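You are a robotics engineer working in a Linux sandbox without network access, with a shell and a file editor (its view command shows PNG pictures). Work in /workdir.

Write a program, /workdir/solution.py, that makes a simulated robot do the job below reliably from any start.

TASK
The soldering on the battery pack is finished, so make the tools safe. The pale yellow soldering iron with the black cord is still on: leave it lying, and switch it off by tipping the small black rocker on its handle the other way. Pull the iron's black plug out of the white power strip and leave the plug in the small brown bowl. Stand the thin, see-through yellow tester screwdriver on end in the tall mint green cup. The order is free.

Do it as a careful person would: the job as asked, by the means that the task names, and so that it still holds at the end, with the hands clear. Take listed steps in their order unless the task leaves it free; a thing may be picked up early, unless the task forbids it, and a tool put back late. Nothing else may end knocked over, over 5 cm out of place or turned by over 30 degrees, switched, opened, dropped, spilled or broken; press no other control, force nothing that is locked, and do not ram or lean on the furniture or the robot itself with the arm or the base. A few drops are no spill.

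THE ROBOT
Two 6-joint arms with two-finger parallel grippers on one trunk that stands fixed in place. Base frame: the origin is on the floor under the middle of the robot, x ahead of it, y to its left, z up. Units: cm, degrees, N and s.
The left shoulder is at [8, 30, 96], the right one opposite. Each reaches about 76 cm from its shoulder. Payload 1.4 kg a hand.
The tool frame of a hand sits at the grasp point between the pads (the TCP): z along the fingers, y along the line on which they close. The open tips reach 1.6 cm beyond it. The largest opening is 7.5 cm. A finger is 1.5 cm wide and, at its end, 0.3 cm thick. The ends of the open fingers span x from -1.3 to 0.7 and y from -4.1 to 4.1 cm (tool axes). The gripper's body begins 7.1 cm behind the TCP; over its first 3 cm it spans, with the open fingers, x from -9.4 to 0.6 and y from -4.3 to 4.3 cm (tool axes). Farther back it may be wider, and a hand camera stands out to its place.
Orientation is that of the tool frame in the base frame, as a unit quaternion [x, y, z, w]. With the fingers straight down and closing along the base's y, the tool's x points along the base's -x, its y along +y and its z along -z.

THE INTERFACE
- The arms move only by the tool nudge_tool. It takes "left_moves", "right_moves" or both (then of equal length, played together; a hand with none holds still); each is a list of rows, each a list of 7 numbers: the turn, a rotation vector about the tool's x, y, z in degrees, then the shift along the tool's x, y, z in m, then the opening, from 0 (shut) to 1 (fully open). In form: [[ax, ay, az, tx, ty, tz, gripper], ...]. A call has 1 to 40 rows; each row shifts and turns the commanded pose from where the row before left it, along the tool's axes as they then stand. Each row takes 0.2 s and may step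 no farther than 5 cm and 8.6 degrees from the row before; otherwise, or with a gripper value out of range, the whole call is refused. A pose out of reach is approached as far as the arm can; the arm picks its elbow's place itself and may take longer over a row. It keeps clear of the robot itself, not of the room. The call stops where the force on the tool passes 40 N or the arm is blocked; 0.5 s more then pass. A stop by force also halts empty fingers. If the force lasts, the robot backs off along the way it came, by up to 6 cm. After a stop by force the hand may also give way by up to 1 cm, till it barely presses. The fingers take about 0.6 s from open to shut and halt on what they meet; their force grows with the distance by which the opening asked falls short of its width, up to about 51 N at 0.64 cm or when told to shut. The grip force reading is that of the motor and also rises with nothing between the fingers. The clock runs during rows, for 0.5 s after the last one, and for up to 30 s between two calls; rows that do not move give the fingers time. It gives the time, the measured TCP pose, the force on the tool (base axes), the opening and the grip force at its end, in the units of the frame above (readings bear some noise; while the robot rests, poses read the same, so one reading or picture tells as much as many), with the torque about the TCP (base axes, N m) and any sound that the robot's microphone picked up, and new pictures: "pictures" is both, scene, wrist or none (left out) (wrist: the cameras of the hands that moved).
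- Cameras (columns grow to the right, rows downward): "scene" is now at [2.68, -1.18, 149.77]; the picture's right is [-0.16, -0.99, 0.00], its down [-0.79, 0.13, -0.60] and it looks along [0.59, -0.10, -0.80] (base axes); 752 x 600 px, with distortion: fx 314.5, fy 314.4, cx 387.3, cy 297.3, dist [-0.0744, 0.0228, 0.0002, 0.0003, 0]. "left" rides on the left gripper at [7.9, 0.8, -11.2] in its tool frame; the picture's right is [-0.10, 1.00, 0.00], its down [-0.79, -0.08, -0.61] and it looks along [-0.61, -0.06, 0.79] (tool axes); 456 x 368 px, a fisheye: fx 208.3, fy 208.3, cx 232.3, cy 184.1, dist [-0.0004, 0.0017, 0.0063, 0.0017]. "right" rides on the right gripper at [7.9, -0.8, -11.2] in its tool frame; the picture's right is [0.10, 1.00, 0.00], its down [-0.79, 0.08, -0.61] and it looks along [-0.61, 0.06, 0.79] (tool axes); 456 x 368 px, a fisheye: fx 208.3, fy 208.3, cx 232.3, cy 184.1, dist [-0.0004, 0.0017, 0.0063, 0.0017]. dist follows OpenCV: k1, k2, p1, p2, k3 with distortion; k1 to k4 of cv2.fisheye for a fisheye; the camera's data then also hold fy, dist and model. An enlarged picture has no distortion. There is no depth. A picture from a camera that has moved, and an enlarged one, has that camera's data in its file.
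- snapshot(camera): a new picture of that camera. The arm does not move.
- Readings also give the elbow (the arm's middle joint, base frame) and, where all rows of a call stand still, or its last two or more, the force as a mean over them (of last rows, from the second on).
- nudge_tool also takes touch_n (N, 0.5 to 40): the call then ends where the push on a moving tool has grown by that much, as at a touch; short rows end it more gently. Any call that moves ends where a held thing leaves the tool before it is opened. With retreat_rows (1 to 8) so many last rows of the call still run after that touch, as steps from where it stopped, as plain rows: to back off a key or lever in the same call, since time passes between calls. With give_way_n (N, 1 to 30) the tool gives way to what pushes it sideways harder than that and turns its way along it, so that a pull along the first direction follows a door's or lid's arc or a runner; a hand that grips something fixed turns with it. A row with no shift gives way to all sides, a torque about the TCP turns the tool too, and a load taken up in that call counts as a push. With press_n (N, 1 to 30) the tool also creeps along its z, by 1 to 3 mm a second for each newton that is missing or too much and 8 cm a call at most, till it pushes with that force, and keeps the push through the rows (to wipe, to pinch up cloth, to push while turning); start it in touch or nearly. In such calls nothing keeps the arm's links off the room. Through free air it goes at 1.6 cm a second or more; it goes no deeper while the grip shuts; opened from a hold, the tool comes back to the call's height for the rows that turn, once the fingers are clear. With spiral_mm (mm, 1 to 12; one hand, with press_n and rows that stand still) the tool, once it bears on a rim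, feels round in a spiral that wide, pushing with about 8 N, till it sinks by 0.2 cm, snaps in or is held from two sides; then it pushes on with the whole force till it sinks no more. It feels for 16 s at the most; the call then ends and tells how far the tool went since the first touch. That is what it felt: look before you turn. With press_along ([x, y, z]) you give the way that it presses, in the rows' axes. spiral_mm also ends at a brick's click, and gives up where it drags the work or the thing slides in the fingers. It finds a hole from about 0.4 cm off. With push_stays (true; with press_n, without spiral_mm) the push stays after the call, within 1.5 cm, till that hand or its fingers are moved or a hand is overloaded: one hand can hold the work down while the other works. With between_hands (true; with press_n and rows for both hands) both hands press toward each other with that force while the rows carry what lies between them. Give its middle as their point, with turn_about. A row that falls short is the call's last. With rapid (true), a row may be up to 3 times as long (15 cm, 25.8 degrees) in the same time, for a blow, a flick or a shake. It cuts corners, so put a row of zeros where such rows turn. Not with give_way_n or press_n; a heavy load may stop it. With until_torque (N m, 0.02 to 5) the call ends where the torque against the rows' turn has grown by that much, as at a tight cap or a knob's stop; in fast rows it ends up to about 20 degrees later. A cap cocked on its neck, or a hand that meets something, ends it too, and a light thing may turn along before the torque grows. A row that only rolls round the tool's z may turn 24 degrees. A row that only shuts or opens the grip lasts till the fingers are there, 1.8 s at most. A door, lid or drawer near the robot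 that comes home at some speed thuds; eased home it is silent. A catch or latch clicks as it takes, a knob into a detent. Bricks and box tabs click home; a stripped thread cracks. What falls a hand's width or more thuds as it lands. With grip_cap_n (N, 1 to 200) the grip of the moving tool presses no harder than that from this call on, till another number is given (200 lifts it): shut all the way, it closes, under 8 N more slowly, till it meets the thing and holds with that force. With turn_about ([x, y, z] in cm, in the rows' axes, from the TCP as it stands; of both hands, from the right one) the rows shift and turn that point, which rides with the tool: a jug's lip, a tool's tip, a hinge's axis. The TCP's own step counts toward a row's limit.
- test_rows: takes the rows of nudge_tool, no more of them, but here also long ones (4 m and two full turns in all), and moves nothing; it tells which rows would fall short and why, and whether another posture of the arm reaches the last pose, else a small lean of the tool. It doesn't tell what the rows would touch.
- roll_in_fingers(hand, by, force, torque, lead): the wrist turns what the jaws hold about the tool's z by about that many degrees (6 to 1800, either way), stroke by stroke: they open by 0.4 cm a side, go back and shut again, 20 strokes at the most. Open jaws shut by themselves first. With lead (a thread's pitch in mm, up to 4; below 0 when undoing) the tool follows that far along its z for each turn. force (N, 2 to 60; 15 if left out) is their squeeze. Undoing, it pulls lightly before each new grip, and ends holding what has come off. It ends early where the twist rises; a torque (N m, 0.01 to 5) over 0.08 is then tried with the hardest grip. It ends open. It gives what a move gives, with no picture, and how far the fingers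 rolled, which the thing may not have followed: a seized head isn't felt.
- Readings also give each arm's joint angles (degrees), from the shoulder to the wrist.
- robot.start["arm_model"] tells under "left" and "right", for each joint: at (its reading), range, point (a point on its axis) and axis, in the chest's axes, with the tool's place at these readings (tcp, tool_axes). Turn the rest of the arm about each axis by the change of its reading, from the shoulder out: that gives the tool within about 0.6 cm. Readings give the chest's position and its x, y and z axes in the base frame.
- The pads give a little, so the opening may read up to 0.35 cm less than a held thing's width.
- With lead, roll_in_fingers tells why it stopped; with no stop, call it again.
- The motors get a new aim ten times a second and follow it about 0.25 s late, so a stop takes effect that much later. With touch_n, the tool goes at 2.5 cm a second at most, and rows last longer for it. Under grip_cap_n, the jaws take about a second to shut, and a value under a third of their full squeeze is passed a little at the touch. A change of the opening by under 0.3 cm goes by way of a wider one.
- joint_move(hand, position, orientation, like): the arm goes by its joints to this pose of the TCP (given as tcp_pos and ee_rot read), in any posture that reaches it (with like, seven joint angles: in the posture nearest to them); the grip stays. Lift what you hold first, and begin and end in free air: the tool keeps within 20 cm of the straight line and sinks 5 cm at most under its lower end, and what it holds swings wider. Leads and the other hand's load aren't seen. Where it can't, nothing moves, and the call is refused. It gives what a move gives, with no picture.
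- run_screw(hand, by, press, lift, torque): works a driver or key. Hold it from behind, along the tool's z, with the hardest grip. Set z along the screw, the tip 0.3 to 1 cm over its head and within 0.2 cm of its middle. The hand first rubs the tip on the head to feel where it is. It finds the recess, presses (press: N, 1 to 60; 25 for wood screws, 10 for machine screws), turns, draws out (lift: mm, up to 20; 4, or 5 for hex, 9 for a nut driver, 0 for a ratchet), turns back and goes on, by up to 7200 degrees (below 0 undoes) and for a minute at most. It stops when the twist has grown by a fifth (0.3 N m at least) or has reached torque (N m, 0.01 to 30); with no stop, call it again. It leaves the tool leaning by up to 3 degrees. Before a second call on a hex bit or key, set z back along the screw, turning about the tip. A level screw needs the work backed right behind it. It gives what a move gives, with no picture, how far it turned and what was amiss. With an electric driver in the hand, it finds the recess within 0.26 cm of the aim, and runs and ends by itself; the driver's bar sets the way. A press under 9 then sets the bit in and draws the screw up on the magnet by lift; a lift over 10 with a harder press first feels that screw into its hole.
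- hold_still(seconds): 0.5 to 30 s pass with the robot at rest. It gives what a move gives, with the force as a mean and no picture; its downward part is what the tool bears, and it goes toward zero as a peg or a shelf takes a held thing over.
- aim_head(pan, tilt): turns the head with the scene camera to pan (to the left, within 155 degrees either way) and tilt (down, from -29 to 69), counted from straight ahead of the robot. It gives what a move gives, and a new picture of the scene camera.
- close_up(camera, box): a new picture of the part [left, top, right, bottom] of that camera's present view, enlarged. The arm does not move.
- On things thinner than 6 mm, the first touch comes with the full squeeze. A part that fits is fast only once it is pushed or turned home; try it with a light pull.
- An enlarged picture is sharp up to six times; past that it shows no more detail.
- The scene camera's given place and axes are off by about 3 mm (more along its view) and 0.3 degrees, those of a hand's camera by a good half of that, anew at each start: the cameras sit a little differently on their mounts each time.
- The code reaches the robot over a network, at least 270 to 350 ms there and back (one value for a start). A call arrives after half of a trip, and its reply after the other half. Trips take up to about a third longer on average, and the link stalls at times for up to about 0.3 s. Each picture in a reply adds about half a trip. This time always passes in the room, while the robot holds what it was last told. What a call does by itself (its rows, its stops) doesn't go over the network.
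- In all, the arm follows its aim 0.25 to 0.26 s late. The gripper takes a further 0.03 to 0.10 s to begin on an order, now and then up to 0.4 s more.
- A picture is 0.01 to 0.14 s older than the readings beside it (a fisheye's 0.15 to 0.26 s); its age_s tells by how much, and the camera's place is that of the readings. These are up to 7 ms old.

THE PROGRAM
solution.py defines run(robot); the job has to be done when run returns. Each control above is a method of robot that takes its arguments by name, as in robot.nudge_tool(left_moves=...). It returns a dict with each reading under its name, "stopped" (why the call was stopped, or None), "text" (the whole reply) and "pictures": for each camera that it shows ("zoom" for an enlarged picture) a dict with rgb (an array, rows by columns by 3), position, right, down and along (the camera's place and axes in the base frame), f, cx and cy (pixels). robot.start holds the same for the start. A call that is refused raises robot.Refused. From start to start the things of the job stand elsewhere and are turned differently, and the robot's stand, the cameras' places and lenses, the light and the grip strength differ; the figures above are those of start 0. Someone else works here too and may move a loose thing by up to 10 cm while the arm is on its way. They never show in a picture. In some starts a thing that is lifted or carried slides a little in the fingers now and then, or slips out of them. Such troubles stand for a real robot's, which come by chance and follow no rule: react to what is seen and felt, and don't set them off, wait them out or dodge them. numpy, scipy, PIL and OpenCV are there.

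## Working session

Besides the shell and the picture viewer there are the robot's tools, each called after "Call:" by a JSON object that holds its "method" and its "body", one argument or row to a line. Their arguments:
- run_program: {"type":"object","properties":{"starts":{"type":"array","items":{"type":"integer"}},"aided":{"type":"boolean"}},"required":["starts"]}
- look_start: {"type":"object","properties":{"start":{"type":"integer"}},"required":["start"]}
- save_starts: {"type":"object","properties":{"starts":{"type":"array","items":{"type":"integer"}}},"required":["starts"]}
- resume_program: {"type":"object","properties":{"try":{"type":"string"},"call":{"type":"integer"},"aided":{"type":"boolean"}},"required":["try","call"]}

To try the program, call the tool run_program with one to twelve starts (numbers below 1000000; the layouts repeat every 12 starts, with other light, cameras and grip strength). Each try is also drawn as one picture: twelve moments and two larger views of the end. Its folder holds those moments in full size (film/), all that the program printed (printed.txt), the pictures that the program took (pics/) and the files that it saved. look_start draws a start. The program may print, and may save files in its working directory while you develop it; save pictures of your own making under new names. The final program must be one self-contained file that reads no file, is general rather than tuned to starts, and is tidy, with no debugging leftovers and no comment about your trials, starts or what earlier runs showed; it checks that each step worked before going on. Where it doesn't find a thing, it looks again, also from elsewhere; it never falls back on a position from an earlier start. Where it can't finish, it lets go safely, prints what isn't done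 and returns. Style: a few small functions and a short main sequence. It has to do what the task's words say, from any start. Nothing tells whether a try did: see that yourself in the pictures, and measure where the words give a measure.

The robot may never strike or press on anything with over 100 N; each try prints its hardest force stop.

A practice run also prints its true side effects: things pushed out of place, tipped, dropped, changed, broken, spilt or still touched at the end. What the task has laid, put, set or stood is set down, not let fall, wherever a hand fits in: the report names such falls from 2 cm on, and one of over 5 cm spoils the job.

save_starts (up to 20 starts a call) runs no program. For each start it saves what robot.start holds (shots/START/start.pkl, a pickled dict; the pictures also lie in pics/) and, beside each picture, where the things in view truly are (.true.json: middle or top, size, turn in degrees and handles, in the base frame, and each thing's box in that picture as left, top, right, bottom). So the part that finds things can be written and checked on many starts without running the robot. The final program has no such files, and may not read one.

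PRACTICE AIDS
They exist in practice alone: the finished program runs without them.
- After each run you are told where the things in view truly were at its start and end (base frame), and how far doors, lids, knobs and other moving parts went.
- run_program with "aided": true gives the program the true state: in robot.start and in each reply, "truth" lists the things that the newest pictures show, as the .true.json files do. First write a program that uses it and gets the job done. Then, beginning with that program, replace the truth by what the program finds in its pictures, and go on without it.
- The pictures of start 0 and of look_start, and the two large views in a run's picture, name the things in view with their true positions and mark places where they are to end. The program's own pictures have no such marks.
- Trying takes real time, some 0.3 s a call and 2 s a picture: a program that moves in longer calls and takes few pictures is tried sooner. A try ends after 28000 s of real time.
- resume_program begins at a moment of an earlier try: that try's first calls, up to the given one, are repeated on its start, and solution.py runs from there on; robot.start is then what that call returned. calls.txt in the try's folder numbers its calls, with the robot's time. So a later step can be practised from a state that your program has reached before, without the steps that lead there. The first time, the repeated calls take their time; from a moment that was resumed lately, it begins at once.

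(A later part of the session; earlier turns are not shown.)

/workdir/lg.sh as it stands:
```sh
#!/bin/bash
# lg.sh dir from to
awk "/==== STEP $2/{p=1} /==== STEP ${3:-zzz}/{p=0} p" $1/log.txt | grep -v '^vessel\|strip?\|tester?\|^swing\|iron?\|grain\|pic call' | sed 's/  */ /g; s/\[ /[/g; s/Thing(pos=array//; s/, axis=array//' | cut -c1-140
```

Call:
{"method": "run_program", "body": {
  "starts": [204,205,206,207,208,209,210,211,212,213,214,215]
}}

```text
start 204: the program ran to its end; ended at 166 s after 77 calls; force stops 0; side effects: none; picture: runs/023_start204/film.png
truly, at the start (base frame, cm): iron switch middle [35.5, -6.4, 77.3], turned to 12.0 degrees (shut -12.0, open 12.0); iron plug middle [69.5, -40.5, 79.6], turned -90.0 degrees; brown scrap bowl middle [61.3, -20.1, 76.4], turned 178.0 degrees; neon mains tester middle [47.3, 8.1, 75.7], turned -85.0 degrees; mint pen cup middle [54.3, -7.7, 79.6], turned 177.0 degrees; white balance wire middle [32.2, 16.5, 79.7]; grey power lead middle [40.9, 24.1, 77.9]; red power lead middle [27.5, 16.2, 79.0]; work lamp head middle [56.2, 29.3, 91.9], turned to -0.0 degrees (shut -35.0, open 35.0); tweezers leg middle [33.7, 28.7, 75.4], turned to -0.0 degrees (shut 0.0, open 5.0); steel tweezers middle [33.7, 30.1, 75.4], turned -69.0 degrees; bare battery pack middle [34.7, 17.4, 77.3], turned -106.0 degrees; solder wire middle [46.3, 24.2, 78.0]; pink wire offcut middle [42.1, 25.0, 75.1]; battery case lid middle [45.2, 32.2, 76.5], turned 88.0 degrees; glue gun cord middle [44.8, 35.2, 75.1]
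truly, at the end (base frame, cm): iron switch middle [35.5, -6.4, 77.3], turned to 12.0 degrees (shut -12.0, open 12.0); iron plug middle [62.6, -19.3, 76.8], turned -113.0 degrees; brown scrap bowl middle [61.3, -20.1, 76.4], turned 179.0 degrees; neon mains tester middle [54.1, -8.9, 81.8], turned -75.0 degrees; mint pen cup middle [54.3, -7.8, 79.6], turned 177.0 degrees; black spare knob middle [41.6, 51.6, 78.5], turned to -0.0 degrees (shut -135.0, open 135.0); grey spare knob middle [41.6, 49.0, 78.5], turned to -0.0 degrees (shut -135.0, open 135.0); test bulb middle [52.1, 55.4, 87.6], turned -88.0 degrees; bulb-limited socket middle [46.2, 54.7, 80.5], turned -88.0 degrees; direct socket middle [46.4, 48.2, 80.5], turned -88.0 degrees; mains test box middle [48.4, 52.2, 79.6], turned -88.0 degrees; finished battery pack middle [40.0, -52.0, 78.6], turned -80.0 degrees; steel tweezers middle [33.7, 30.1, 75.4], turned -69.0 degrees; finished battery pack middle [43.0, -65.0, 78.6], turned -104.0 degrees; glue gun plug middle [48.4, 38.7, 75.8], turned -98.0 degrees; tweezers leg middle [33.7, 28.7, 75.4], turned to -0.0 degrees (shut 0.0, open 5.0)
truly, parts that move: iron switch turns from -12 (shut) to 12 (open) degrees: 12 at the start, 12 to 12 on the way, 12 at the end; work lamp head turns from -35 (shut) to 35 (open) degrees: -0 at the start, -0 to -0 on the way, -0 at the end; tweezers leg turns from 0 (shut) to 5 (open) degrees: -0 at the start, -0 to -0 on the way, -0 at the end; black spare knob turns from -135 (shut) to 135 (open) degrees: -0 at the start, -0 to -0 on the way, -0 at the end; grey spare knob turns from -135 (shut) to 135 (open) degrees: -0 at the start, -0 to -0 on the way, -0 at the end; power strip switch turns from -12 (shut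) to 12 (open) degrees: 12 at the start, 12 to 12 on the way, 12 at the end; glue gun trigger turns from 0 (shut) to 20 (open) degrees: -0 at the start, -0 to -0 on the way, -0 at the end
Not done: switching the iron off
Done: leaving its plug in the bowl
Done: standing the tester in the cup

start 205: the program ran to its end; ended at 167 s after 75 calls; force stops 0; side effects: none; picture: runs/023_start205/film.png
truly, at the start (base frame, cm): iron switch middle [30.5, -6.4, 77.3], turned to 12.0 degrees (shut -12.0, open 12.0); iron plug middle [64.5, -40.5, 79.6], turned -90.0 degrees; brown scrap bowl middle [57.7, -29.6, 76.4], turned -137.0 degrees; neon mains tester middle [41.3, 9.4, 75.7], turned -81.0 degrees; mint pen cup middle [46.7, -10.6, 79.6], turned 135.0 degrees; work lamp head middle [51.2, 29.3, 91.9], turned to -0.0 degrees (shut -35.0, open 35.0); yellow balance wire middle [27.8, 19.0, 79.5]; grey power lead middle [35.9, 24.1, 77.9]; white balance wire middle [27.2, 16.5, 79.7]; steel tweezers middle [28.7, 30.1, 75.4], turned -69.0 degrees; tweezers leg middle [28.7, 28.7, 75.4], turned to -0.0 degrees (shut 0.0, open 5.0); solder wire middle [41.3, 24.2, 78.0]; red power lead middle [22.5, 16.2, 79.0]; bare battery pack middle [29.7, 17.4, 77.3], turned -106.0 degrees; battery case lid middle [40.2, 32.2, 76.5], turned 88.0 degrees; pink wire offcut middle [37.1, 25.0, 75.1]
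truly, at the end (base frame, cm): iron switch middle [30.5, -6.4, 77.3], turned to 12.0 degrees (shut -12.0, open 12.0); iron plug middle [58.0, -29.1, 76.5], turned -140.0 degrees; brown scrap bowl middle [57.7, -29.6, 76.4], turned -137.0 degrees; neon mains tester middle [46.5, -9.9, 81.8], turned 63.0 degrees; mint pen cup middle [46.4, -11.0, 79.6], turned 135.0 degrees; test bulb middle [47.1, 55.4, 87.6], turned -88.0 degrees; black spare knob middle [36.6, 51.6, 78.5], turned to -0.0 degrees (shut -135.0, open 135.0); grey spare knob middle [36.6, 49.0, 78.5], turned to -0.0 degrees (shut -135.0, open 135.0); bulb-limited socket middle [41.2, 54.7, 80.5], turned -88.0 degrees; direct socket middle [41.4, 48.2, 80.5], turned -88.0 degrees; mains test box middle [43.4, 52.2, 79.6], turned -88.0 degrees; finished battery pack middle [35.0, -52.0, 78.6], turned -80.0 degrees; finished battery pack middle [38.0, -65.0, 78.6], turned -104.0 degrees; 5 volt power module middle [58.5, 54.7, 90.2], turned -90.0 degrees; glue gun plug middle [43.4, 38.7, 75.8], turned -98.0 degrees; glue gun cord middle [39.8, 35.2, 75.1]
truly, parts that move: iron switch turns from -12 (shut) to 12 (open) degrees: 12 at the start, 12 to 12 on the way, 12 at the end; work lamp head turns from -35 (shut) to 35 (open) degrees: -0 at the start, -0 to -0 on the way, -0 at the end; tweezers leg turns from 0 (shut) to 5 (open) degrees: -0 at the start, -0 to -0 on the way, -0 at the end; black spare knob turns from -135 (shut) to 135 (open) degrees: -0 at the start, -0 to -0 on the way, -0 at the end; grey spare knob turns from -135 (shut) to 135 (open) degrees: -0 at the start, -0 to -0 on the way, -0 at the end; power strip switch turns from -12 (shut) to 12 (open) degrees: 12 at the start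, 12 to 12 on the way, 12 at the end; glue gun trigger turns from 0 (shut) to 20 (open) degrees: -0 at the start, -0 to -0 on the way, -0 at the end
Not done: switching the iron off
Done: leaving its plug in the bowl
Done: standing the tester in the cup

start 206: the program ran to its end; ended at 205 s after 86 calls; force stops 0; side effects: none; picture: runs/023_start206/film.png
truly, at the start (base frame, cm): iron switch middle [35.5, -6.4, 77.3], turned to 12.0 degrees (shut -12.0, open 12.0); iron plug middle [69.5, -40.5, 79.6], turned -90.0 degrees; brown scrap bowl middle [55.2, -32.5, 76.4], turned 74.0 degrees; neon mains tester middle [46.3, 9.4, 75.7], turned -81.0 degrees; mint pen cup middle [55.0, -11.6, 79.6], turned 162.0 degrees; yellow balance wire middle [32.8, 19.0, 79.5]; red balance wire middle [33.1, 18.1, 79.8]; white balance wire middle [32.2, 16.5, 79.7]; grey power lead middle [40.9, 24.1, 77.9]; red power lead middle [27.5, 16.2, 79.0]; tweezers leg middle [33.7, 28.7, 75.4], turned to -0.0 degrees (shut 0.0, open 5.0); work lamp head middle [56.2, 29.3, 91.9], turned to -0.0 degrees (shut -35.0, open 35.0); steel tweezers middle [33.7, 30.1, 75.4], turned -69.0 degrees; bare battery pack middle [34.7, 17.4, 77.3], turned -106.0 degrees; solder wire middle [46.3, 24.2, 78.0]; pink wire offcut middle [42.1, 25.0, 75.1]
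truly, at the end (base frame, cm): iron switch middle [35.5, -6.4, 77.3], turned to 12.0 degrees (shut -12.0, open 12.0); iron plug middle [55.3, -32.4, 76.5], turned -20.0 degrees; brown scrap bowl middle [55.2, -32.5, 76.4], turned 74.0 degrees; neon mains tester middle [54.8, -12.6, 81.9], turned -113.0 degrees; mint pen cup middle [55.0, -11.6, 79.6], turned 162.0 degrees; black spare knob middle [41.6, 51.6, 78.5], turned to -0.0 degrees (shut -135.0, open 135.0); grey spare knob middle [41.6, 49.0, 78.5], turned to -0.0 degrees (shut -135.0, open 135.0); test bulb middle [52.1, 55.4, 87.6], turned -88.0 degrees; bulb-limited socket middle [46.2, 54.7, 80.5], turned -88.0 degrees; direct socket middle [46.4, 48.2, 80.5], turned -88.0 degrees; mains test box middle [48.4, 52.2, 79.6], turned -88.0 degrees; finished battery pack middle [40.0, -52.0, 78.6], turned -80.0 degrees; finished battery pack middle [43.0, -65.0, 78.6], turned -104.0 degrees; steel tweezers middle [33.7, 30.1, 75.4], turned -69.0 degrees; glue gun plug middle [48.4, 38.7, 75.8], turned -98.0 degrees; tweezers leg middle [33.7, 28.7, 75.4], turned to -0.0 degrees (shut 0.0, open 5.0)
truly, parts that move: iron switch turns from -12 (shut) to 12 (open) degrees: 12 at the start, 12 to 12 on the way, 12 at the end; tweezers leg turns from 0 (shut) to 5 (open) degrees: -0 at the start, -0 to -0 on the way, -0 at the end; work lamp head turns from -35 (shut) to 35 (open) degrees: -0 at the start, -0 to -0 on the way, -0 at the end; black spare knob turns from -135 (shut) to 135 (open) degrees: -0 at the start, -0 to -0 on the way, -0 at the end; grey spare knob turns from -135 (shut) to 135 (open) degrees: -0 at the start, -0 to -0 on the way, -0 at the end; power strip switch turns from -12 (shut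) to 12 (open) degrees: 12 at the start, 12 to 12 on the way, 12 at the end; glue gun trigger turns from 0 (shut) to 20 (open) degrees: -0 at the start, -0 to -0 on the way, -0 at the end
stow_tester: the tester was moved
Not done: switching the iron off
Done: leaving its plug in the bowl
Done: standing the tester in the cup

start 207: the program ran to its end; ended at 177 s after 77 calls; force stops 0; side effects: none; picture: runs/023_start207/film.png
truly, at the start (base frame, cm): iron switch middle [35.5, -6.4, 77.3], turned to 12.0 degrees (shut -12.0, open 12.0); iron plug middle [69.5, -40.5, 79.6], turned -90.0 degrees; brown scrap bowl middle [69.2, -29.9, 76.4], turned -33.0 degrees; neon mains tester middle [46.3, 9.4, 75.7], turned -81.0 degrees; mint pen cup middle [54.5, -17.6, 79.6], turned -63.0 degrees; yellow balance wire middle [32.8, 19.0, 79.5]; white balance wire middle [32.2, 16.5, 79.7]; work lamp head middle [56.2, 29.3, 91.9], turned to -0.0 degrees (shut -35.0, open 35.0); grey power lead middle [40.9, 24.1, 77.9]; tweezers leg middle [33.7, 28.7, 75.4], turned to -0.0 degrees (shut 0.0, open 5.0); steel tweezers middle [33.7, 30.1, 75.4], turned -69.0 degrees; red power lead middle [27.5, 16.2, 79.0]; bare battery pack middle [34.7, 17.4, 77.3], turned -106.0 degrees; solder wire middle [46.3, 24.2, 78.0]; pink wire offcut middle [42.1, 25.0, 75.1]; battery case lid middle [45.2, 32.2, 76.5], turned 88.0 degrees
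truly, at the end (base frame, cm): iron switch middle [35.5, -6.4, 77.3], turned to 12.0 degrees (shut -12.0, open 12.0); iron plug middle [69.3, -29.3, 76.9], turned -97.0 degrees; brown scrap bowl middle [69.2, -30.0, 76.4], turned -33.0 degrees; neon mains tester middle [53.8, -18.5, 81.8], turned -116.0 degrees; mint pen cup middle [54.4, -17.7, 79.6], turned -63.0 degrees; black spare knob middle [41.6, 51.6, 78.5], turned to -0.0 degrees (shut -135.0, open 135.0); grey spare knob middle [41.6, 49.0, 78.5], turned to -0.0 degrees (shut -135.0, open 135.0); test bulb middle [52.1, 55.4, 87.6], turned -88.0 degrees; direct socket middle [46.4, 48.2, 80.5], turned -88.0 degrees; bulb-limited socket middle [46.2, 54.7, 80.5], turned -88.0 degrees; mains test box middle [48.4, 52.2, 79.6], turned -88.0 degrees; steel tweezers middle [33.7, 30.1, 75.4], turned -69.0 degrees; tweezers leg middle [33.7, 28.7, 75.4], turned to -0.0 degrees (shut 0.0, open 5.0); glue gun cord middle [44.8, 35.2, 75.1]; glue gun plug middle [48.4, 38.7, 75.8], turned -98.0 degrees; finished battery pack middle [40.0, -52.0, 78.6], turned -80.0 degrees
truly, parts that move: iron switch turns from -12 (shut) to 12 (open) degrees: 12 at the start, 12 to 12 on the way, 12 at the end; work lamp head turns from -35 (shut) to 35 (open) degrees: -0 at the start, -0 to -0 on the way, -0 at the end; tweezers leg turns from 0 (shut) to 5 (open) degrees: -0 at the start, -0 to -0 on the way, -0 at the end; black spare knob turns from -135 (shut) to 135 (open) degrees: -0 at the start, -0 to -0 on the way, -0 at the end; grey spare knob turns from -135 (shut) to 135 (open) degrees: -0 at the start, -0 to -0 on the way, -0 at the end; power strip switch turns from -12 (shut) to 12 (open) degrees: 12 at the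 start, 12 to 12 on the way, 12 at the end; glue gun trigger turns from 0 (shut) to 20 (open) degrees: -0 at the start, -0 to -0 on the way, -0 at the end
Not done: switching the iron off
Done: leaving its plug in the bowl
Done: standing the tester in the cup

start 208: the program ran to its end; ended at 160 s after 75 calls; force stops 0; side effects: none; picture: runs/023_start208/film.png
truly, at the start (base frame, cm): iron switch middle [35.5, -1.4, 77.3], turned to 12.0 degrees (shut -12.0, open 12.0); iron plug middle [69.5, -35.5, 79.6], turned -90.0 degrees; brown scrap bowl middle [67.6, -21.4, 76.4], turned 12.0 degrees; neon mains tester middle [46.3, 14.4, 75.7], turned -81.0 degrees; mint pen cup middle [56.2, -2.5, 79.6], turned 158.0 degrees; red power lead middle [27.5, 21.2, 79.0]; grey power lead middle [40.9, 29.1, 77.9]; bare battery pack middle [34.7, 22.4, 77.3], turned -106.0 degrees; tweezers leg middle [33.7, 33.7, 75.4], turned to -0.0 degrees (shut 0.0, open 5.0); work lamp head middle [56.2, 34.3, 91.9], turned to -0.0 degrees (shut -35.0, open 35.0); steel tweezers middle [33.7, 35.1, 75.4], turned -69.0 degrees; solder spool middle [47.5, 29.0, 76.3], turned -90.0 degrees; battery case lid middle [45.2, 37.2, 76.5], turned 88.0 degrees; soldering iron middle [37.8, 3.3, 76.0], turned -118.0 degrees; glue gun cord middle [44.8, 40.2, 75.1]; glue gun plug middle [48.4, 43.7, 75.8], turned -98.0 degrees
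truly, at the end (base frame, cm): iron switch middle [35.5, -1.4, 77.3], turned to 12.0 degrees (shut -12.0, open 12.0); iron plug middle [68.3, -22.3, 77.0], turned -83.0 degrees; brown scrap bowl middle [67.6, -21.4, 76.4], turned 12.0 degrees; neon mains tester middle [54.1, -3.6, 82.6], turned 24.0 degrees; mint pen cup middle [56.2, -2.5, 79.6], turned 158.0 degrees; grey spare knob middle [41.6, 54.0, 78.5], turned to -0.0 degrees (shut -135.0, open 135.0); black spare knob middle [41.6, 56.6, 78.5], turned to -0.0 degrees (shut -135.0, open 135.0); direct socket middle [46.4, 53.2, 80.5], turned -88.0 degrees; test bulb middle [52.1, 60.4, 87.6], turned -88.0 degrees; bulb-limited socket middle [46.2, 59.7, 80.5], turned -88.0 degrees; steel tweezers middle [33.7, 35.1, 75.4], turned -69.0 degrees; tweezers leg middle [33.7, 33.7, 75.4], turned to -0.0 degrees (shut 0.0, open 5.0); mains test box middle [48.4, 57.2, 79.6], turned -88.0 degrees; glue gun cord middle [44.8, 40.2, 75.1]; glue gun plug middle [48.4, 43.7, 75.8], turned -98.0 degrees; work lamp head middle [56.2, 34.3, 91.9], turned to -0.0 degrees (shut -35.0, open 35.0)
truly, parts that move: iron switch turns from -12 (shut) to 12 (open) degrees: 12 at the start, 12 to 12 on the way, 12 at the end; tweezers leg turns from 0 (shut) to 5 (open) degrees: -0 at the start, -0 to -0 on the way, -0 at the end; work lamp head turns from -35 (shut) to 35 (open) degrees: -0 at the start, -0 to -0 on the way, -0 at the end; grey spare knob turns from -135 (shut) to 135 (open) degrees: -0 at the start, -0 to -0 on the way, -0 at the end; black spare knob turns from -135 (shut) to 135 (open) degrees: -0 at the start, -0 to -0 on the way, -0 at the end; power strip switch turns from -12 (shut) to 12 (open) degrees: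 12 at the start, 12 to 12 on the way, 12 at the end; glue gun trigger turns from 0 (shut) to 20 (open) degrees: -0 at the start, -0 to -0 on the way, -0 at the end; rosin box lid turns from 0 (shut) to 140 (open) degrees: -0 at the start, -0 to -0 on the way, -0 at the end
Not done: switching the iron off
Done: leaving its plug in the bowl
Done: standing the tester in the cup

start 209: the program ran to its end; ended at 170 s after 78 calls; force stops 0; side effects: none; picture: runs/023_start209/film.png
truly, at the start (base frame, cm): iron switch middle [35.5, -6.4, 77.3], turned to 12.0 degrees (shut -12.0, open 12.0); iron plug middle [69.5, -40.5, 79.6], turned -90.0 degrees; brown scrap bowl middle [56.8, -24.0, 76.4], turned -58.0 degrees; neon mains tester middle [46.3, 9.4, 75.7], turned -81.0 degrees; mint pen cup middle [59.8, -11.5, 79.6], turned 122.0 degrees; white balance wire middle [32.2, 16.5, 79.7]; grey power lead middle [40.9, 24.1, 77.9]; work lamp head middle [56.2, 29.3, 91.9], turned to -0.0 degrees (shut -35.0, open 35.0); red power lead middle [27.5, 16.2, 79.0]; tweezers leg middle [33.7, 28.7, 75.4], turned to -0.0 degrees (shut 0.0, open 5.0); steel tweezers middle [33.7, 30.1, 75.4], turned -69.0 degrees; bare battery pack middle [34.7, 17.4, 77.3], turned -106.0 degrees; solder wire middle [46.3, 24.2, 78.0]; pink wire offcut middle [42.1, 25.0, 75.1]; battery case lid middle [45.2, 32.2, 76.5], turned 88.0 degrees; glue gun cord middle [44.8, 35.2, 75.1]
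truly, at the end (base frame, cm): iron switch middle [35.5, -6.4, 77.3], turned to 12.0 degrees (shut -12.0, open 12.0); iron plug middle [56.9, -23.9, 76.5], turned -173.0 degrees; brown scrap bowl middle [56.8, -24.0, 76.4], turned -58.0 degrees; neon mains tester middle [59.1, -10.6, 81.8], turned 110.0 degrees; mint pen cup middle [59.8, -11.5, 79.6], turned 122.0 degrees; black spare knob middle [41.6, 51.6, 78.5], turned to -0.0 degrees (shut -135.0, open 135.0); grey spare knob middle [41.6, 49.0, 78.5], turned to -0.0 degrees (shut -135.0, open 135.0); test bulb middle [52.1, 55.4, 87.6], turned -88.0 degrees; bulb-limited socket middle [46.2, 54.7, 80.5], turned -88.0 degrees; direct socket middle [46.4, 48.2, 80.5], turned -88.0 degrees; mains test box middle [48.4, 52.2, 79.6], turned -88.0 degrees; finished battery pack middle [40.0, -52.0, 78.6], turned -80.0 degrees; steel tweezers middle [33.7, 30.1, 75.4], turned -69.0 degrees; glue gun plug middle [48.4, 38.7, 75.8], turned -98.0 degrees; tweezers leg middle [33.7, 28.7, 75.4], turned to -0.0 degrees (shut 0.0, open 5.0); glue gun cord middle [44.8, 35.2, 75.1]
truly, parts that move: iron switch turns from -12 (shut) to 12 (open) degrees: 12 at the start, 12 to 12 on the way, 12 at the end; work lamp head turns from -35 (shut) to 35 (open) degrees: -0 at the start, -0 to -0 on the way, -0 at the end; tweezers leg turns from 0 (shut) to 5 (open) degrees: -0 at the start, -0 to -0 on the way, -0 at the end; black spare knob turns from -135 (shut) to 135 (open) degrees: -0 at the start, -0 to -0 on the way, -0 at the end; grey spare knob turns from -135 (shut) to 135 (open) degrees: -0 at the start, -0 to -0 on the way, -0 at the end; power strip switch turns from -12 (shut) to 12 (open) degrees: 12 at the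 start, 12 to 12 on the way, 12 at the end; glue gun trigger turns from 0 (shut) to 20 (open) degrees: -0 at the start, -0 to -0 on the way, -0 at the end
Not done: switching the iron off
Done: leaving its plug in the bowl
Done: standing the tester in the cup

start 210: the program ran to its end; ended at 165 s after 74 calls; force stops 0; side effects: none; picture: runs/023_start210/film.png
truly, at the start (base frame, cm): iron switch middle [40.5, -11.4, 77.3], turned to 12.0 degrees (shut -12.0, open 12.0); iron plug middle [74.5, -45.5, 79.6], turned -90.0 degrees; brown scrap bowl middle [74.0, -36.5, 76.4], turned 86.0 degrees; neon mains tester middle [53.3, 5.5, 75.7], turned -84.0 degrees; mint pen cup middle [61.6, -22.5, 79.6], turned 85.0 degrees; yellow balance wire middle [37.8, 14.0, 79.5]; tweezers leg middle [38.7, 23.7, 75.4], turned to -0.0 degrees (shut 0.0, open 5.0); steel tweezers middle [38.7, 25.1, 75.4], turned -69.0 degrees; white balance wire middle [37.2, 11.5, 79.7]; red power lead middle [32.5, 11.2, 79.0]; grey power lead middle [45.9, 19.1, 77.9]; bare battery pack middle [39.7, 12.4, 77.3], turned -106.0 degrees; grey spare knob middle [46.6, 44.0, 78.5], turned to -0.0 degrees (shut -135.0, open 135.0); work lamp head middle [61.2, 24.3, 91.9], turned to -0.0 degrees (shut -35.0, open 35.0); direct socket middle [51.4, 43.2, 80.5], turned -88.0 degrees; black spare knob middle [46.6, 46.6, 78.5], turned to -0.0 degrees (shut -135.0, open 135.0)
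truly, at the end (base frame, cm): iron switch middle [40.4, -11.4, 77.3], turned to 12.0 degrees (shut -12.0, open 12.0); iron plug middle [74.4, -37.5, 77.0], turned -69.0 degrees; brown scrap bowl middle [74.0, -36.5, 76.4], turned 86.0 degrees; neon mains tester middle [61.1, -23.4, 81.9], turned -124.0 degrees; mint pen cup middle [61.6, -22.5, 79.6], turned 85.0 degrees; black spare knob middle [46.6, 46.6, 78.5], turned to -0.0 degrees (shut -135.0, open 135.0); grey spare knob middle [46.6, 44.0, 78.5], turned to -0.0 degrees (shut -135.0, open 135.0); bulb-limited socket middle [51.2, 49.7, 80.5], turned -88.0 degrees; test bulb middle [57.1, 50.4, 87.6], turned -88.0 degrees; direct socket middle [51.4, 43.2, 80.5], turned -88.0 degrees; finished battery pack middle [45.0, -57.0, 78.6], turned -80.0 degrees; mains test box middle [53.4, 47.2, 79.6], turned -88.0 degrees; red half case middle [45.0, -47.8, 76.0], turned -87.0 degrees; finished battery pack middle [48.0, -70.0, 78.6], turned -104.0 degrees; tweezers leg middle [38.7, 23.7, 75.4], turned to -0.0 degrees (shut 0.0, open 5.0); steel tweezers middle [38.7, 25.1, 75.4], turned -69.0 degrees
truly, parts that move: iron switch turns from -12 (shut) to 12 (open) degrees: 12 at the start, 12 to 12 on the way, 12 at the end; tweezers leg turns from 0 (shut) to 5 (open) degrees: -0 at the start, -0 to -0 on the way, -0 at the end; grey spare knob turns from -135 (shut) to 135 (open) degrees: -0 at the start, -0 to -0 on the way, -0 at the end; work lamp head turns from -35 (shut) to 35 (open) degrees: -0 at the start, -0 to -0 on the way, -0 at the end; black spare knob turns from -135 (shut) to 135 (open) degrees: -0 at the start, -0 to -0 on the way, -0 at the end; power strip switch turns from -12 (shut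) to 12 (open) degrees: 12 at the start, 12 to 12 on the way, 12 at the end; glue gun trigger turns from 0 (shut) to 20 (open) degrees: -0 at the start, -0 to -0 on the way, -0 at the end
Not done: switching the iron off
Done: leaving its plug in the bowl
Done: standing the tester in the cup

start 211: the program ran to its end; ended at 210 s after 93 calls; force stops 0; side effects: none; picture: runs/023_start211/film.png
truly, at the start (base frame, cm): iron switch middle [40.5, -11.4, 77.3], turned to 12.0 degrees (shut -12.0, open 12.0); iron plug middle [74.5, -45.5, 79.6], turned -90.0 degrees; brown scrap bowl middle [63.7, -31.9, 76.4], turned -37.0 degrees; neon mains tester middle [51.3, 4.4, 75.7], turned -81.0 degrees; mint pen cup middle [59.7, -11.4, 79.6], turned 86.0 degrees; yellow balance wire middle [37.8, 14.0, 79.5]; tweezers leg middle [38.7, 23.7, 75.4], turned to -0.0 degrees (shut 0.0, open 5.0); steel tweezers middle [38.7, 25.1, 75.4], turned -69.0 degrees; white balance wire middle [37.2, 11.5, 79.7]; red power lead middle [32.5, 11.2, 79.0]; grey power lead middle [45.9, 19.1, 77.9]; soldering iron middle [42.8, -6.7, 76.0], turned -118.0 degrees; grey spare knob middle [46.6, 44.0, 78.5], turned to -0.0 degrees (shut -135.0, open 135.0); bare battery pack middle [39.7, 12.4, 77.3], turned -106.0 degrees; work lamp head middle [61.2, 24.3, 91.9], turned to -0.0 degrees (shut -35.0, open 35.0); direct socket middle [51.4, 43.2, 80.5], turned -88.0 degrees
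truly, at the end (base frame, cm): iron switch middle [40.4, -11.4, 77.3], turned to 12.0 degrees (shut -12.0, open 12.0); iron plug middle [64.2, -30.5, 77.0], turned -30.0 degrees; brown scrap bowl middle [63.7, -31.9, 76.4], turned -37.0 degrees; neon mains tester middle [59.6, -11.0, 82.3], turned -168.0 degrees; mint pen cup middle [61.2, -10.7, 79.6], turned 88.0 degrees; black spare knob middle [46.6, 46.6, 78.5], turned to -0.0 degrees (shut -135.0, open 135.0); grey spare knob middle [46.6, 44.0, 78.5], turned to -0.0 degrees (shut -135.0, open 135.0); bulb-limited socket middle [51.2, 49.7, 80.5], turned -88.0 degrees; test bulb middle [57.1, 50.4, 87.6], turned -88.0 degrees; direct socket middle [51.4, 43.2, 80.5], turned -88.0 degrees; mains test box middle [53.4, 47.2, 79.6], turned -88.0 degrees; finished battery pack middle [45.0, -57.0, 78.6], turned -80.0 degrees; red half case middle [45.0, -47.8, 76.0], turned -87.0 degrees; tweezers leg middle [38.7, 23.7, 75.4], turned to -0.0 degrees (shut 0.0, open 5.0); steel tweezers middle [38.7, 25.1, 75.4], turned -69.0 degrees; finished battery pack middle [48.0, -70.0, 78.6], turned -104.0 degrees
truly, parts that move: iron switch turns from -12 (shut) to 12 (open) degrees: 12 at the start, 12 to 12 on the way, 12 at the end; tweezers leg turns from 0 (shut) to 5 (open) degrees: -0 at the start, -0 to -0 on the way, -0 at the end; grey spare knob turns from -135 (shut) to 135 (open) degrees: -0 at the start, -0 to -0 on the way, -0 at the end; work lamp head turns from -35 (shut) to 35 (open) degrees: -0 at the start, -0 to -0 on the way, -0 at the end; black spare knob turns from -135 (shut) to 135 (open) degrees: -0 at the start, -0 to -0 on the way, -0 at the end; power strip switch turns from -12 (shut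) to 12 (open) degrees: 12 at the start, 12 to 12 on the way, 12 at the end; glue gun trigger turns from 0 (shut) to 20 (open) degrees: -0 at the start, -0 to -0 on the way, -0 at the end
stow_tester: the fingers missed it
The arm hides the held tester; going by the grasp.
Not done: switching the iron off
Done: leaving its plug in the bowl
Done: standing the tester in the cup

start 212: the program ran to its end; ended at 168 s after 73 calls; force stops 0; side effects: none; picture: runs/023_start212/film.png
truly, at the start (base frame, cm): iron switch middle [30.5, -6.4, 77.3], turned to 12.0 degrees (shut -12.0, open 12.0); iron plug middle [64.5, -40.5, 79.6], turned -90.0 degrees; brown scrap bowl middle [59.2, -27.6, 76.4], turned -4.0 degrees; neon mains tester middle [41.3, 9.4, 75.7], turned -81.0 degrees; mint pen cup middle [54.0, -15.7, 79.6], turned -93.0 degrees; work lamp head middle [51.2, 29.3, 91.9], turned to -0.0 degrees (shut -35.0, open 35.0); yellow balance wire middle [27.8, 19.0, 79.5]; grey power lead middle [35.9, 24.1, 77.9]; white balance wire middle [27.2, 16.5, 79.7]; steel tweezers middle [28.7, 30.1, 75.4], turned -69.0 degrees; tweezers leg middle [28.7, 28.7, 75.4], turned to -0.0 degrees (shut 0.0, open 5.0); solder wire middle [41.3, 24.2, 78.0]; red power lead middle [22.5, 16.2, 79.0]; bare battery pack middle [29.7, 17.4, 77.3], turned -106.0 degrees; battery case lid middle [40.2, 32.2, 76.5], turned 88.0 degrees; solder spool middle [42.5, 24.0, 76.3], turned -90.0 degrees
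truly, at the end (base frame, cm): iron switch middle [30.5, -6.4, 77.3], turned to 12.0 degrees (shut -12.0, open 12.0); iron plug middle [60.3, -27.3, 76.7], turned -124.0 degrees; brown scrap bowl middle [59.2, -27.6, 76.4], turned -4.0 degrees; neon mains tester middle [54.2, -16.9, 81.8], turned -103.0 degrees; mint pen cup middle [54.0, -15.8, 79.6], turned -93.0 degrees; test bulb middle [47.1, 55.4, 87.6], turned -88.0 degrees; black spare knob middle [36.6, 51.6, 78.5], turned to -0.0 degrees (shut -135.0, open 135.0); grey spare knob middle [36.6, 49.0, 78.5], turned to -0.0 degrees (shut -135.0, open 135.0); bulb-limited socket middle [41.2, 54.7, 80.5], turned -88.0 degrees; direct socket middle [41.4, 48.2, 80.5], turned -88.0 degrees; mains test box middle [43.4, 52.2, 79.6], turned -88.0 degrees; finished battery pack middle [35.0, -52.0, 78.6], turned -80.0 degrees; finished battery pack middle [38.0, -65.0, 78.6], turned -104.0 degrees; 5 volt power module middle [58.5, 54.7, 90.2], turned -90.0 degrees; glue gun plug middle [43.4, 38.7, 75.8], turned -98.0 degrees; glue gun cord middle [39.8, 35.2, 75.1]
truly, parts that move: iron switch turns from -12 (shut) to 12 (open) degrees: 12 at the start, 12 to 12 on the way, 12 at the end; work lamp head turns from -35 (shut) to 35 (open) degrees: -0 at the start, -0 to -0 on the way, -0 at the end; tweezers leg turns from 0 (shut) to 5 (open) degrees: -0 at the start, -0 to -0 on the way, -0 at the end; black spare knob turns from -135 (shut) to 135 (open) degrees: -0 at the start, -0 to -0 on the way, -0 at the end; grey spare knob turns from -135 (shut) to 135 (open) degrees: -0 at the start, -0 to -0 on the way, -0 at the end; power strip switch turns from -12 (shut) to 12 (open) degrees: 12 at the start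, 12 to 12 on the way, 12 at the end; glue gun trigger turns from 0 (shut) to 20 (open) degrees: -0 at the start, -0 to -0 on the way, -0 at the end
Not done: switching the iron off
Done: leaving its plug in the bowl
Done: standing the tester in the cup

start 213: the program ran to its end; ended at 171 s after 80 calls; force stops 0; side effects: none; picture: runs/023_start213/film.png
truly, at the start (base frame, cm): iron switch middle [40.5, -6.4, 77.3], turned to 12.0 degrees (shut -12.0, open 12.0); iron plug middle [74.5, -40.5, 79.6], turned -90.0 degrees; brown scrap bowl middle [58.7, -32.1, 76.4], turned 178.0 degrees; neon mains tester middle [51.3, 9.4, 75.7], turned -81.0 degrees; mint pen cup middle [63.6, -7.8, 79.6], turned -137.0 degrees; white balance wire middle [37.2, 16.5, 79.7]; red power lead middle [32.5, 16.2, 79.0]; tweezers leg middle [38.7, 28.7, 75.4], turned to -0.0 degrees (shut 0.0, open 5.0); steel tweezers middle [38.7, 30.1, 75.4], turned -69.0 degrees; grey power lead middle [45.9, 24.1, 77.9]; bare battery pack middle [39.7, 17.4, 77.3], turned -106.0 degrees; work lamp head middle [61.2, 29.3, 91.9], turned to -0.0 degrees (shut -35.0, open 35.0); battery case lid middle [50.2, 32.2, 76.5], turned 88.0 degrees; soldering iron middle [42.8, -1.7, 76.0], turned -118.0 degrees; glue gun cord middle [49.8, 35.2, 75.1]; grey spare knob middle [46.6, 49.0, 78.5], turned to -0.0 degrees (shut -135.0, open 135.0)
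truly, at the end (base frame, cm): iron switch middle [40.5, -6.4, 77.3], turned to 12.0 degrees (shut -12.0, open 12.0); iron plug middle [59.5, -33.0, 76.8], turned -137.0 degrees; brown scrap bowl middle [58.7, -32.2, 76.4], turned 180.0 degrees; neon mains tester middle [62.8, -8.4, 81.9], turned -157.0 degrees; mint pen cup middle [63.6, -7.8, 79.6], turned -137.0 degrees; black spare knob middle [46.6, 51.6, 78.5], turned to -0.0 degrees (shut -135.0, open 135.0); grey spare knob middle [46.6, 49.0, 78.5], turned to -0.0 degrees (shut -135.0, open 135.0); bulb-limited socket middle [51.2, 54.7, 80.5], turned -88.0 degrees; direct socket middle [51.4, 48.2, 80.5], turned -88.0 degrees; test bulb middle [57.1, 55.4, 87.6], turned -88.0 degrees; mains test box middle [53.4, 52.2, 79.6], turned -88.0 degrees; finished battery pack middle [45.0, -52.0, 78.6], turned -80.0 degrees; tweezers leg middle [38.7, 28.7, 75.4], turned to -0.0 degrees (shut 0.0, open 5.0); steel tweezers middle [38.7, 30.1, 75.4], turned -69.0 degrees; glue gun cord middle [49.8, 35.2, 75.1]; glue gun plug middle [53.4, 38.7, 75.8], turned -98.0 degrees
truly, parts that move: iron switch turns from -12 (shut) to 12 (open) degrees: 12 at the start, 12 to 12 on the way, 12 at the end; tweezers leg turns from 0 (shut) to 5 (open) degrees: -0 at the start, -0 to -0 on the way, -0 at the end; work lamp head turns from -35 (shut) to 35 (open) degrees: -0 at the start, -0 to -0 on the way, -0 at the end; grey spare knob turns from -135 (shut) to 135 (open) degrees: -0 at the start, -0 to -0 on the way, -0 at the end; black spare knob turns from -135 (shut) to 135 (open) degrees: -0 at the start, -0 to -0 on the way, -0 at the end; power strip switch turns from -12 (shut) to 12 (open) degrees: 12 at the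 start, 12 to 12 on the way, 12 at the end; glue gun trigger turns from 0 (shut) to 20 (open) degrees: -0 at the start, -0 to -0 on the way, -0 at the end
Not done: switching the iron off
Done: leaving its plug in the bowl
Done: standing the tester in the cup

start 214: the program ran to its end; ended at 163 s after 73 calls; force stops 0; side effects: none; picture: runs/023_start214/film.png
truly, at the start (base frame, cm): iron switch middle [35.5, -6.4, 77.3], turned to 12.0 degrees (shut -12.0, open 12.0); iron plug middle [69.5, -40.5, 79.6], turned -90.0 degrees; brown scrap bowl middle [64.9, -31.5, 76.4], turned -159.0 degrees; neon mains tester middle [47.8, 6.8, 75.7], turned -99.0 degrees; mint pen cup middle [57.1, -7.8, 79.6], turned -88.0 degrees; white balance wire middle [32.2, 16.5, 79.7]; grey power lead middle [40.9, 24.1, 77.9]; red power lead middle [27.5, 16.2, 79.0]; tweezers leg middle [33.7, 28.7, 75.4], turned to -0.0 degrees (shut 0.0, open 5.0); steel tweezers middle [33.7, 30.1, 75.4], turned -69.0 degrees; work lamp head middle [56.2, 29.3, 91.9], turned to -0.0 degrees (shut -35.0, open 35.0); bare battery pack middle [34.7, 17.4, 77.3], turned -106.0 degrees; solder wire middle [46.3, 24.2, 78.0]; battery case lid middle [45.2, 32.2, 76.5], turned 88.0 degrees; glue gun cord middle [44.8, 35.2, 75.1]; solder spool middle [47.5, 24.0, 76.3], turned -90.0 degrees
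truly, at the end (base frame, cm): iron switch middle [35.5, -6.4, 77.3], turned to 12.0 degrees (shut -12.0, open 12.0); iron plug middle [66.6, -30.9, 77.0], turned -129.0 degrees; brown scrap bowl middle [64.9, -31.5, 76.4], turned -159.0 degrees; neon mains tester middle [56.1, -7.4, 81.8], turned 155.0 degrees; mint pen cup middle [57.1, -7.8, 79.6], turned -88.0 degrees; black spare knob middle [41.6, 51.6, 78.5], turned to -0.0 degrees (shut -135.0, open 135.0); grey spare knob middle [41.6, 49.0, 78.5], turned to -0.0 degrees (shut -135.0, open 135.0); test bulb middle [52.1, 55.4, 87.6], turned -88.0 degrees; bulb-limited socket middle [46.2, 54.7, 80.5], turned -88.0 degrees; direct socket middle [46.4, 48.2, 80.5], turned -88.0 degrees; mains test box middle [48.4, 52.2, 79.6], turned -88.0 degrees; finished battery pack middle [40.0, -52.0, 78.6], turned -80.0 degrees; finished battery pack middle [43.0, -65.0, 78.6], turned -104.0 degrees; glue gun plug middle [48.4, 38.7, 75.8], turned -98.0 degrees; steel tweezers middle [33.7, 30.1, 75.4], turned -69.0 degrees; glue gun cord middle [44.8, 35.2, 75.1]
truly, parts that move: iron switch turns from -12 (shut) to 12 (open) degrees: 12 at the start, 12 to 12 on the way, 12 at the end; tweezers leg turns from 0 (shut) to 5 (open) degrees: -0 at the start, -0 to -0 on the way, -0 at the end; work lamp head turns from -35 (shut) to 35 (open) degrees: -0 at the start, -0 to -0 on the way, -0 at the end; black spare knob turns from -135 (shut) to 135 (open) degrees: -0 at the start, -0 to -0 on the way, -0 at the end; grey spare knob turns from -135 (shut) to 135 (open) degrees: -0 at the start, -0 to -0 on the way, -0 at the end; power strip switch turns from -12 (shut) to 12 (open) degrees: 12 at the start, 12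 to 12 on the way, 12 at the end; glue gun trigger turns from 0 (shut) to 20 (open) degrees: -0 at the start, -0 to -0 on the way, -0 at the end
Not done: switching the iron off
Done: leaving its plug in the bowl
Done: standing the tester in the cup

start 215: the program ran to its end; ended at 231 s after 96 calls; force stops 0; side effects: none; picture: runs/023_start215/film.png
truly, at the start (base frame, cm): iron switch middle [35.5, -1.4, 77.3], turned to 12.0 degrees (shut -12.0, open 12.0); iron plug middle [69.5, -35.5, 79.6], turned -90.0 degrees; brown scrap bowl middle [55.4, -17.9, 76.4], turned -161.0 degrees; neon mains tester middle [47.6, 14.3, 75.7], turned -89.0 degrees; mint pen cup middle [62.0, -2.2, 79.6], turned -2.0 degrees; white balance wire middle [32.2, 21.5, 79.7]; red power lead middle [27.5, 21.2, 79.0]; grey power lead middle [40.9, 29.1, 77.9]; bare battery pack middle [34.7, 22.4, 77.3], turned -106.0 degrees; tweezers leg middle [33.7, 33.7, 75.4], turned to -0.0 degrees (shut 0.0, open 5.0); steel tweezers middle [33.7, 35.1, 75.4], turned -69.0 degrees; work lamp head middle [56.2, 34.4, 91.9], turned to -0.0 degrees (shut -35.0, open 35.0); solder spool middle [47.5, 29.0, 76.3], turned -90.0 degrees; battery case lid middle [45.2, 37.2, 76.5], turned 88.0 degrees; soldering iron middle [37.8, 3.3, 76.0], turned -118.0 degrees; glue gun cord middle [44.8, 40.2, 75.1]
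truly, at the end (base frame, cm): iron switch middle [35.5, -1.4, 77.3], turned to 12.0 degrees (shut -12.0, open 12.0); iron plug middle [55.3, -17.5, 76.6], turned 15.0 degrees; brown scrap bowl middle [55.4, -17.9, 76.4], turned -161.0 degrees; neon mains tester middle [61.2, -2.9, 81.8], turned -123.0 degrees; mint pen cup middle [62.0, -2.3, 79.6], turned -2.0 degrees; grey spare knob middle [41.6, 54.0, 78.5], turned to -0.0 degrees (shut -135.0, open 135.0); black spare knob middle [41.5, 56.6, 78.5], turned to -0.0 degrees (shut -135.0, open 135.0); direct socket middle [46.4, 53.2, 80.5], turned -88.0 degrees; test bulb middle [52.0, 60.4, 87.6], turned -88.0 degrees; bulb-limited socket middle [46.2, 59.7, 80.5], turned -88.0 degrees; steel tweezers middle [33.7, 35.1, 75.4], turned -69.0 degrees; tweezers leg middle [33.7, 33.7, 75.4], turned to -0.0 degrees (shut 0.0, open 5.0); mains test box middle [48.4, 57.2, 79.6], turned -88.0 degrees; glue gun cord middle [44.8, 40.2, 75.1]; glue gun plug middle [48.4, 43.7, 75.8], turned -98.0 degrees; work lamp head middle [56.2, 34.4, 91.9], turned to -0.0 degrees (shut -35.0, open 35.0)
truly, parts that move: iron switch turns from -12 (shut) to 12 (open) degrees: 12 at the start, 12 to 12 on the way, 12 at the end; tweezers leg turns from 0 (shut) to 5 (open) degrees: -0 at the start, -0 to -0 on the way, -0 at the end; work lamp head turns from -35 (shut) to 35 (open) degrees: -0 at the start, -0 to -0 on the way, -0 at the end; grey spare knob turns from -135 (shut) to 135 (open) degrees: -0 at the start, -0 to -0 on the way, -0 at the end; black spare knob turns from -135 (shut) to 135 (open) degrees: -0 at the start, -0 to -0 on the way, -0 at the end; power strip switch turns from -12 (shut) to 12 (open) degrees: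 12 at the start, 12 to 12 on the way, 12 at the end; glue gun trigger turns from 0 (shut) to 20 (open) degrees: -0 at the start, -0 to -0 on the way, -0 at the end
stow_tester: it slipped out of the fingers
Not done: switching the iron off
Done: leaving its plug in the bowl
Done: standing the tester in the cup
```

```bash
cd /workdir && ./lg.sh runs/023_start206 "stow_tester 0" | head -30; echo ------; ./lg.sh runs/023_start211 "stow_tester 0"; grep 'tester?' runs/023_start206/log.txt runs/023_start211/log.txt
```

```text
==== STEP stow_tester 0
FOUND cup [54.95 -11.4 75. ]
FAKE SHIFT cup [-4.32 6.28 0. ]
FOUND tester ([46.19, 9.56, 75.65])([-0.15, 0.99, -0. ]))
grasp 1.03 left [45.43 14.64 76.76] Rod(foot=array([-10.31, 0. , 7.23])([-0.87, 0. , 0.5 ]), length=14.8)
 mv 94.7 l 5 [27.83 51.91 102.36] F [-0.8 -0.8 0.4] w 3.21 
 mv 101.5 l 30 [39.19 24.69 102.83] F [0.5 1.3 -1.6] w 3.21 
 mv 104.6 l 11 [45.59 14.69 84.44] F [3.6 -0.4 1.1] w 3.21 
look left True [-0.19 0.35 -0.05 -0.48 -1.14 -0.9 ] tcp [45.59 14.69 84.44]
RECHECK ([46.36, 8.53, 75.65])([-0.16, 0.99, -0. ]))
SETBACK stow_tester the tester was moved
 mv 107.7 l 5 [45.28 15.06 84.13] F [-0.4 -0.1 2.3] w 4.7 
 mv 109.8 l 6 [44.95 15.1 87.2 ] F [0.4 0.2 -1.6] w 4.7 
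 mv 112.6 l 10 [39.01 24.86 102.56] F [4.5 -0.4 2.3] w 4.7 
 mv 119.5 l 30 [27.84 52.34 102.31] F [0.9 0.6 1.6] w 4.7 
FOUND cup [54.96 -11.4 75. ]
in cup 0.0
==== STEP stow_tester 1
FOUND cup [54.96 -11.4 75. ]
FOUND tester ([46.19, 9.55, 75.65])([-0.15, 0.99, -0. ]))
grasp 1.75 right [46.85 4.46 76.76] Rod(foot=array([-10.31, 0. , 7.23])([-0.87, 0. , 0.5 ]), length=14.8)
 mv 132.9 r 5 [16.97 -58.96 102.47] F [0.2 -1.1 0.6] w 3.16 
 mv 141.0 r 36 [33.95 -13.09 102.91] F [0. -1. -0.4] w 3.16 
 mv 144.7 r 14 [46.72 4.29 84.1 ] F [-0.5 -0.3 0.2] w 3.16 
look right True [0.49 -0.38 -0.35 -3.42 -1.63 3.48] tcp [46.5 4.02 83.88]
RECHECK ([46.15, 9.83, 75.65])([-0.16, 0.99, 0. ]))
 mv 147.7 r 6 [46.75 4.51 79.81] F [-5.9 -2.5 -0.2] w 3.16 
look right True [0.49 -0.35 -0.41 -2.92 -1.96 3.42] tcp [46.26 4.89 80.16]
 mv 150.0 r 3 [46.92 4.62 78.48] F [-3.1 -1.6 1.3] w 3.16 
 mv 151.5 r 3 [46.99 4.52 77.38] F [-9.5 -6.1 2.1] w 3.16 
------
==== STEP stow_tester 0
FOUND cup [59.72 -11.36 75. ]
FAKE SHIFT cup [8.03 3.29 0. ]
FOUND tester ([51.25, 4.36, 75.65])([-0.15, 0.99, 0. ]))
grasp 1.7 right [51.97 -0.39 76.79] Rod(foot=array([11.49, -0. , 4.26])([0.97, -0. , 0.26]), length=14.8)
 mv 87.4 r 5 [16.78 -59.52 101.87] F [0.4 1.4 -1.6] w 3.18 
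 mv 93.5 r 26 [37.91 -11.44 103.31] F [2.3 -0.3 1.3] w 3.18 
 mv 97.0 r 13 [51.9 -0.61 83.97] F [-7.8 -2.2 0.1] w 3.18 
look right True [0.22 -0.78 0.14 0.12 1.31 1.33] tcp [51.87 -0.29 84.36]
RECHECK ([51.29, 4.32, 75.65])([-0.17, 0.99, -0. ]))
 mv 100.4 r 7 [52.7 -0.19 81.81] F [-6.6 -3.2 6.1] w 3.18 
 mv 102.1 r 4 [53.08 -0.06 81.63] F [-4.4 -2.7 8.2] w 3.18 
look right True [0.27 -0.93 0.29 -0.02 1.13 1.11] tcp [52.86 0.72 81.49]
 mv 105.0 r 5 [53.74 0.08 81.44] F [-10.2 -5.4 18.1] w 3.15 
 mv 107.2 r 5 [54.45 0.67 81.6 ] F [-3.5 -0.7 16.8] w 0.0 
SETBACK stow_tester the fingers missed it
 mv 109.8 r 5 [54.14 0.54 81.54] F [-6.3 -2.1 17.4] w 1.5 
 mv 112.6 r 10 [52.33 0.5 81.69] F [5.1 3.3 -0.2] w 1.5 
 mv 116.6 r 15 [35.37 -10.76 101.68] F [4.8 1.5 3.6] w 1.5 
 mv 123.0 r 27 [15.02 -60.13 100.32] F [0.4 -1.3 1.7] w 1.5 
FOUND cup [61.22 -10.66 75. ]
in cup 0.0
==== STEP stow_tester 1
FOUND cup [61.22 -10.66 75. ]
FOUND tester ([51.25, 4.36, 75.65])([-0.15, 0.99, 0. ]))
grasp 1.47 right [52.03 -0.83 76.73] Rod(foot=array([-9.75, 0. , 8.14])([-0.82, 0. , 0.57]), length=14.8)
 mv 137.0 r 5 [14.97 -60.16 100.32] F [0.3 2. -0.1] w 3.21 
 mv 145.7 r 39 [35.96 -18.97 100.79] F [4. 1.1 2.2] w 3.21 
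 mv 149.6 r 15 [49.86 -1. 81.91] F [-7.1 -3.4 0.8] w 3.21 
look right True [-0. -0.54 0.11 0.57 0.89 1.63] tcp [49.59 -0.07 81.62]
RECHECK ([51.2 , 4.69, 75.65])([-0.15, 0.99, 0. ]))
 mv 152.5 r 5 [52.23 -0.57 79.83] F [-10.6 -4.3 0.4] w 3.21 
look right True [0.02 -0.48 0.12 0.48 1.01 1.66] tcp [52.23 -0.03 79.72]
 mv 154.9 r 3 [52.13 -0.72 78.46] F [1.6 1. 2. ] w 3.21 
 mv 156.3 r 3 [51.81 -0.9 77.1 ] F [-2.7 0.1 0.3] w 3.21 
 mv 157.6 r 2 [52.03 -0.78 77.02] F [3.1 1.9 3.8] w 3.18 
 mv 158.9 r 2 [52. -0.77 76.98] F [-3.1 -0.9 3.7] w 3.18 
 mv 160.2 r 2 [51.99 -0.76 76.97] F [-10.3 -4.2 3.4] w 3.21 
 mv 161.5 r 2 [52.02 -0.75 76.98] F [-8.2 -4.2 4.9] w 3.18 
 mv 162.7 r 2 [52.01 -0.73 76.97] F [-4.4 -2.9 4.2] w 3.18 
 mv 164.8 r 5 [52.05 -0.72 76.95] F [-4.4 -1.8 4.2] w 1.41 
 mv 167.9 r 9 [50.27 -0.94 80.79] F [3.7 1.9 -0.5] w 1.41 
best right [58.76 -11.74 87.66] 79.08 56.54 [3.04 58.19 54.5 44.44 -52.95 97.25] 2.0 0.84
 mv 176.9 r 63 [51.73 -7.41 99.67] F [-1.2 0.4 -3.3] w 1.41 
 mv 182.3 r 63 [55.69 -11.67 99.61] F [-0.3 -0.2 1.2] w 1.41 
look right True [-0.09 -0.48 0.27 0.51 -0.5 1.13] tcp [55.67 -11.19 99.49]
RECHECK [61.24 -10.66 75. ]
held? [57.2 -10.41 94.97] [0.32 -0.03 -0.95] 4.63 0.87 0.33
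held Rod(foot=array([-9.75, 0. , 8.14])([-0.82, 0. , 0.57]), length=14.8) Rod(foot=array([-9.75, 0. , 8.14]), axis=array([-0.82, 0. , 0.57])
 mv 186.4 r 4 [57.62 -11.66 100.33] F [-13.1 2.6 -2.7] w 1.41 
 mv 189.5 r 11 [58.97 -11.69 91.56] F [-2.3 0.9 0.2] w 1.41 
 mv 191.1 r 4 [58.87 -11.75 88.93] F [0.7 0.2 2. ] w 1.41 
 mv 192.6 r 3 [58.81 -11.79 87.76] F [1.1 0.6 1.7] w 1.41 
 mv 195.2 r 5 [58.81 -11.79 87.75] F [-0.2 0.1 2. ] w 3.6 
 mv 197.6 r 8 [57.66 -15.83 90.47] F [-4.4 1.5 -2.3] w 3.6 
 mv 201.7 r 16 [39.58 -27.14 102.54] F [0.8 -0.3 2. ] w 3.6 
 mv 206.6 r 20 [14.61 -59.37 101.23] F [-0.2 4.6 -3. ] w 3.6 
FOUND cup [61.22 -10.66 75. ]
in cup 5.97
FOUND iron ([40.2 , -11.45, 77.45])([-0.47, -0.88, -0. ]))
marks [[0.93, 0.0, 40.31, -11.73, 77.69], [0.53, 1.0, 39.17, -10.94, 77.64]]
FOUND bowl [63.85 -31.96 75. ]
in bowl [(7.993600000000001, 1.566821978226753)]
FOUND cup [61.22 -10.66 75. ]
in cup 5.97
runs/023_start206/log.txt:tester? [46.31  8.76 75.65] [-0.15  0.99 -0.  ] 11.79 1.25
runs/023_start206/log.txt:tester? [46.41  8.23 75.65] [-0.16  0.99 -0.  ] 12.81 1.04
runs/023_start206/log.txt:tester? [46.31  8.76 75.65] [-0.15  0.99 -0.  ] 11.79 1.25
runs/023_start206/log.txt:tester? [46.28  9.06 75.65] [-0.16  0.99  0.  ] 11.84 0.97
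runs/023_start211/log.txt:tester? [51.37  3.58 75.65] [-0.15  0.99  0.  ] 11.82 1.3
runs/023_start211/log.txt:tester? [51.42  3.6  75.65] [-0.17  0.99 -0.  ] 11.93 1.29
runs/023_start211/log.txt:tester? [51.37  3.58 75.65] [-0.15  0.99  0.  ] 11.82 1.3
runs/023_start211/log.txt:tester? [51.34  3.79 75.65] [-0.15  0.99  0.  ] 11.58 0.9
```

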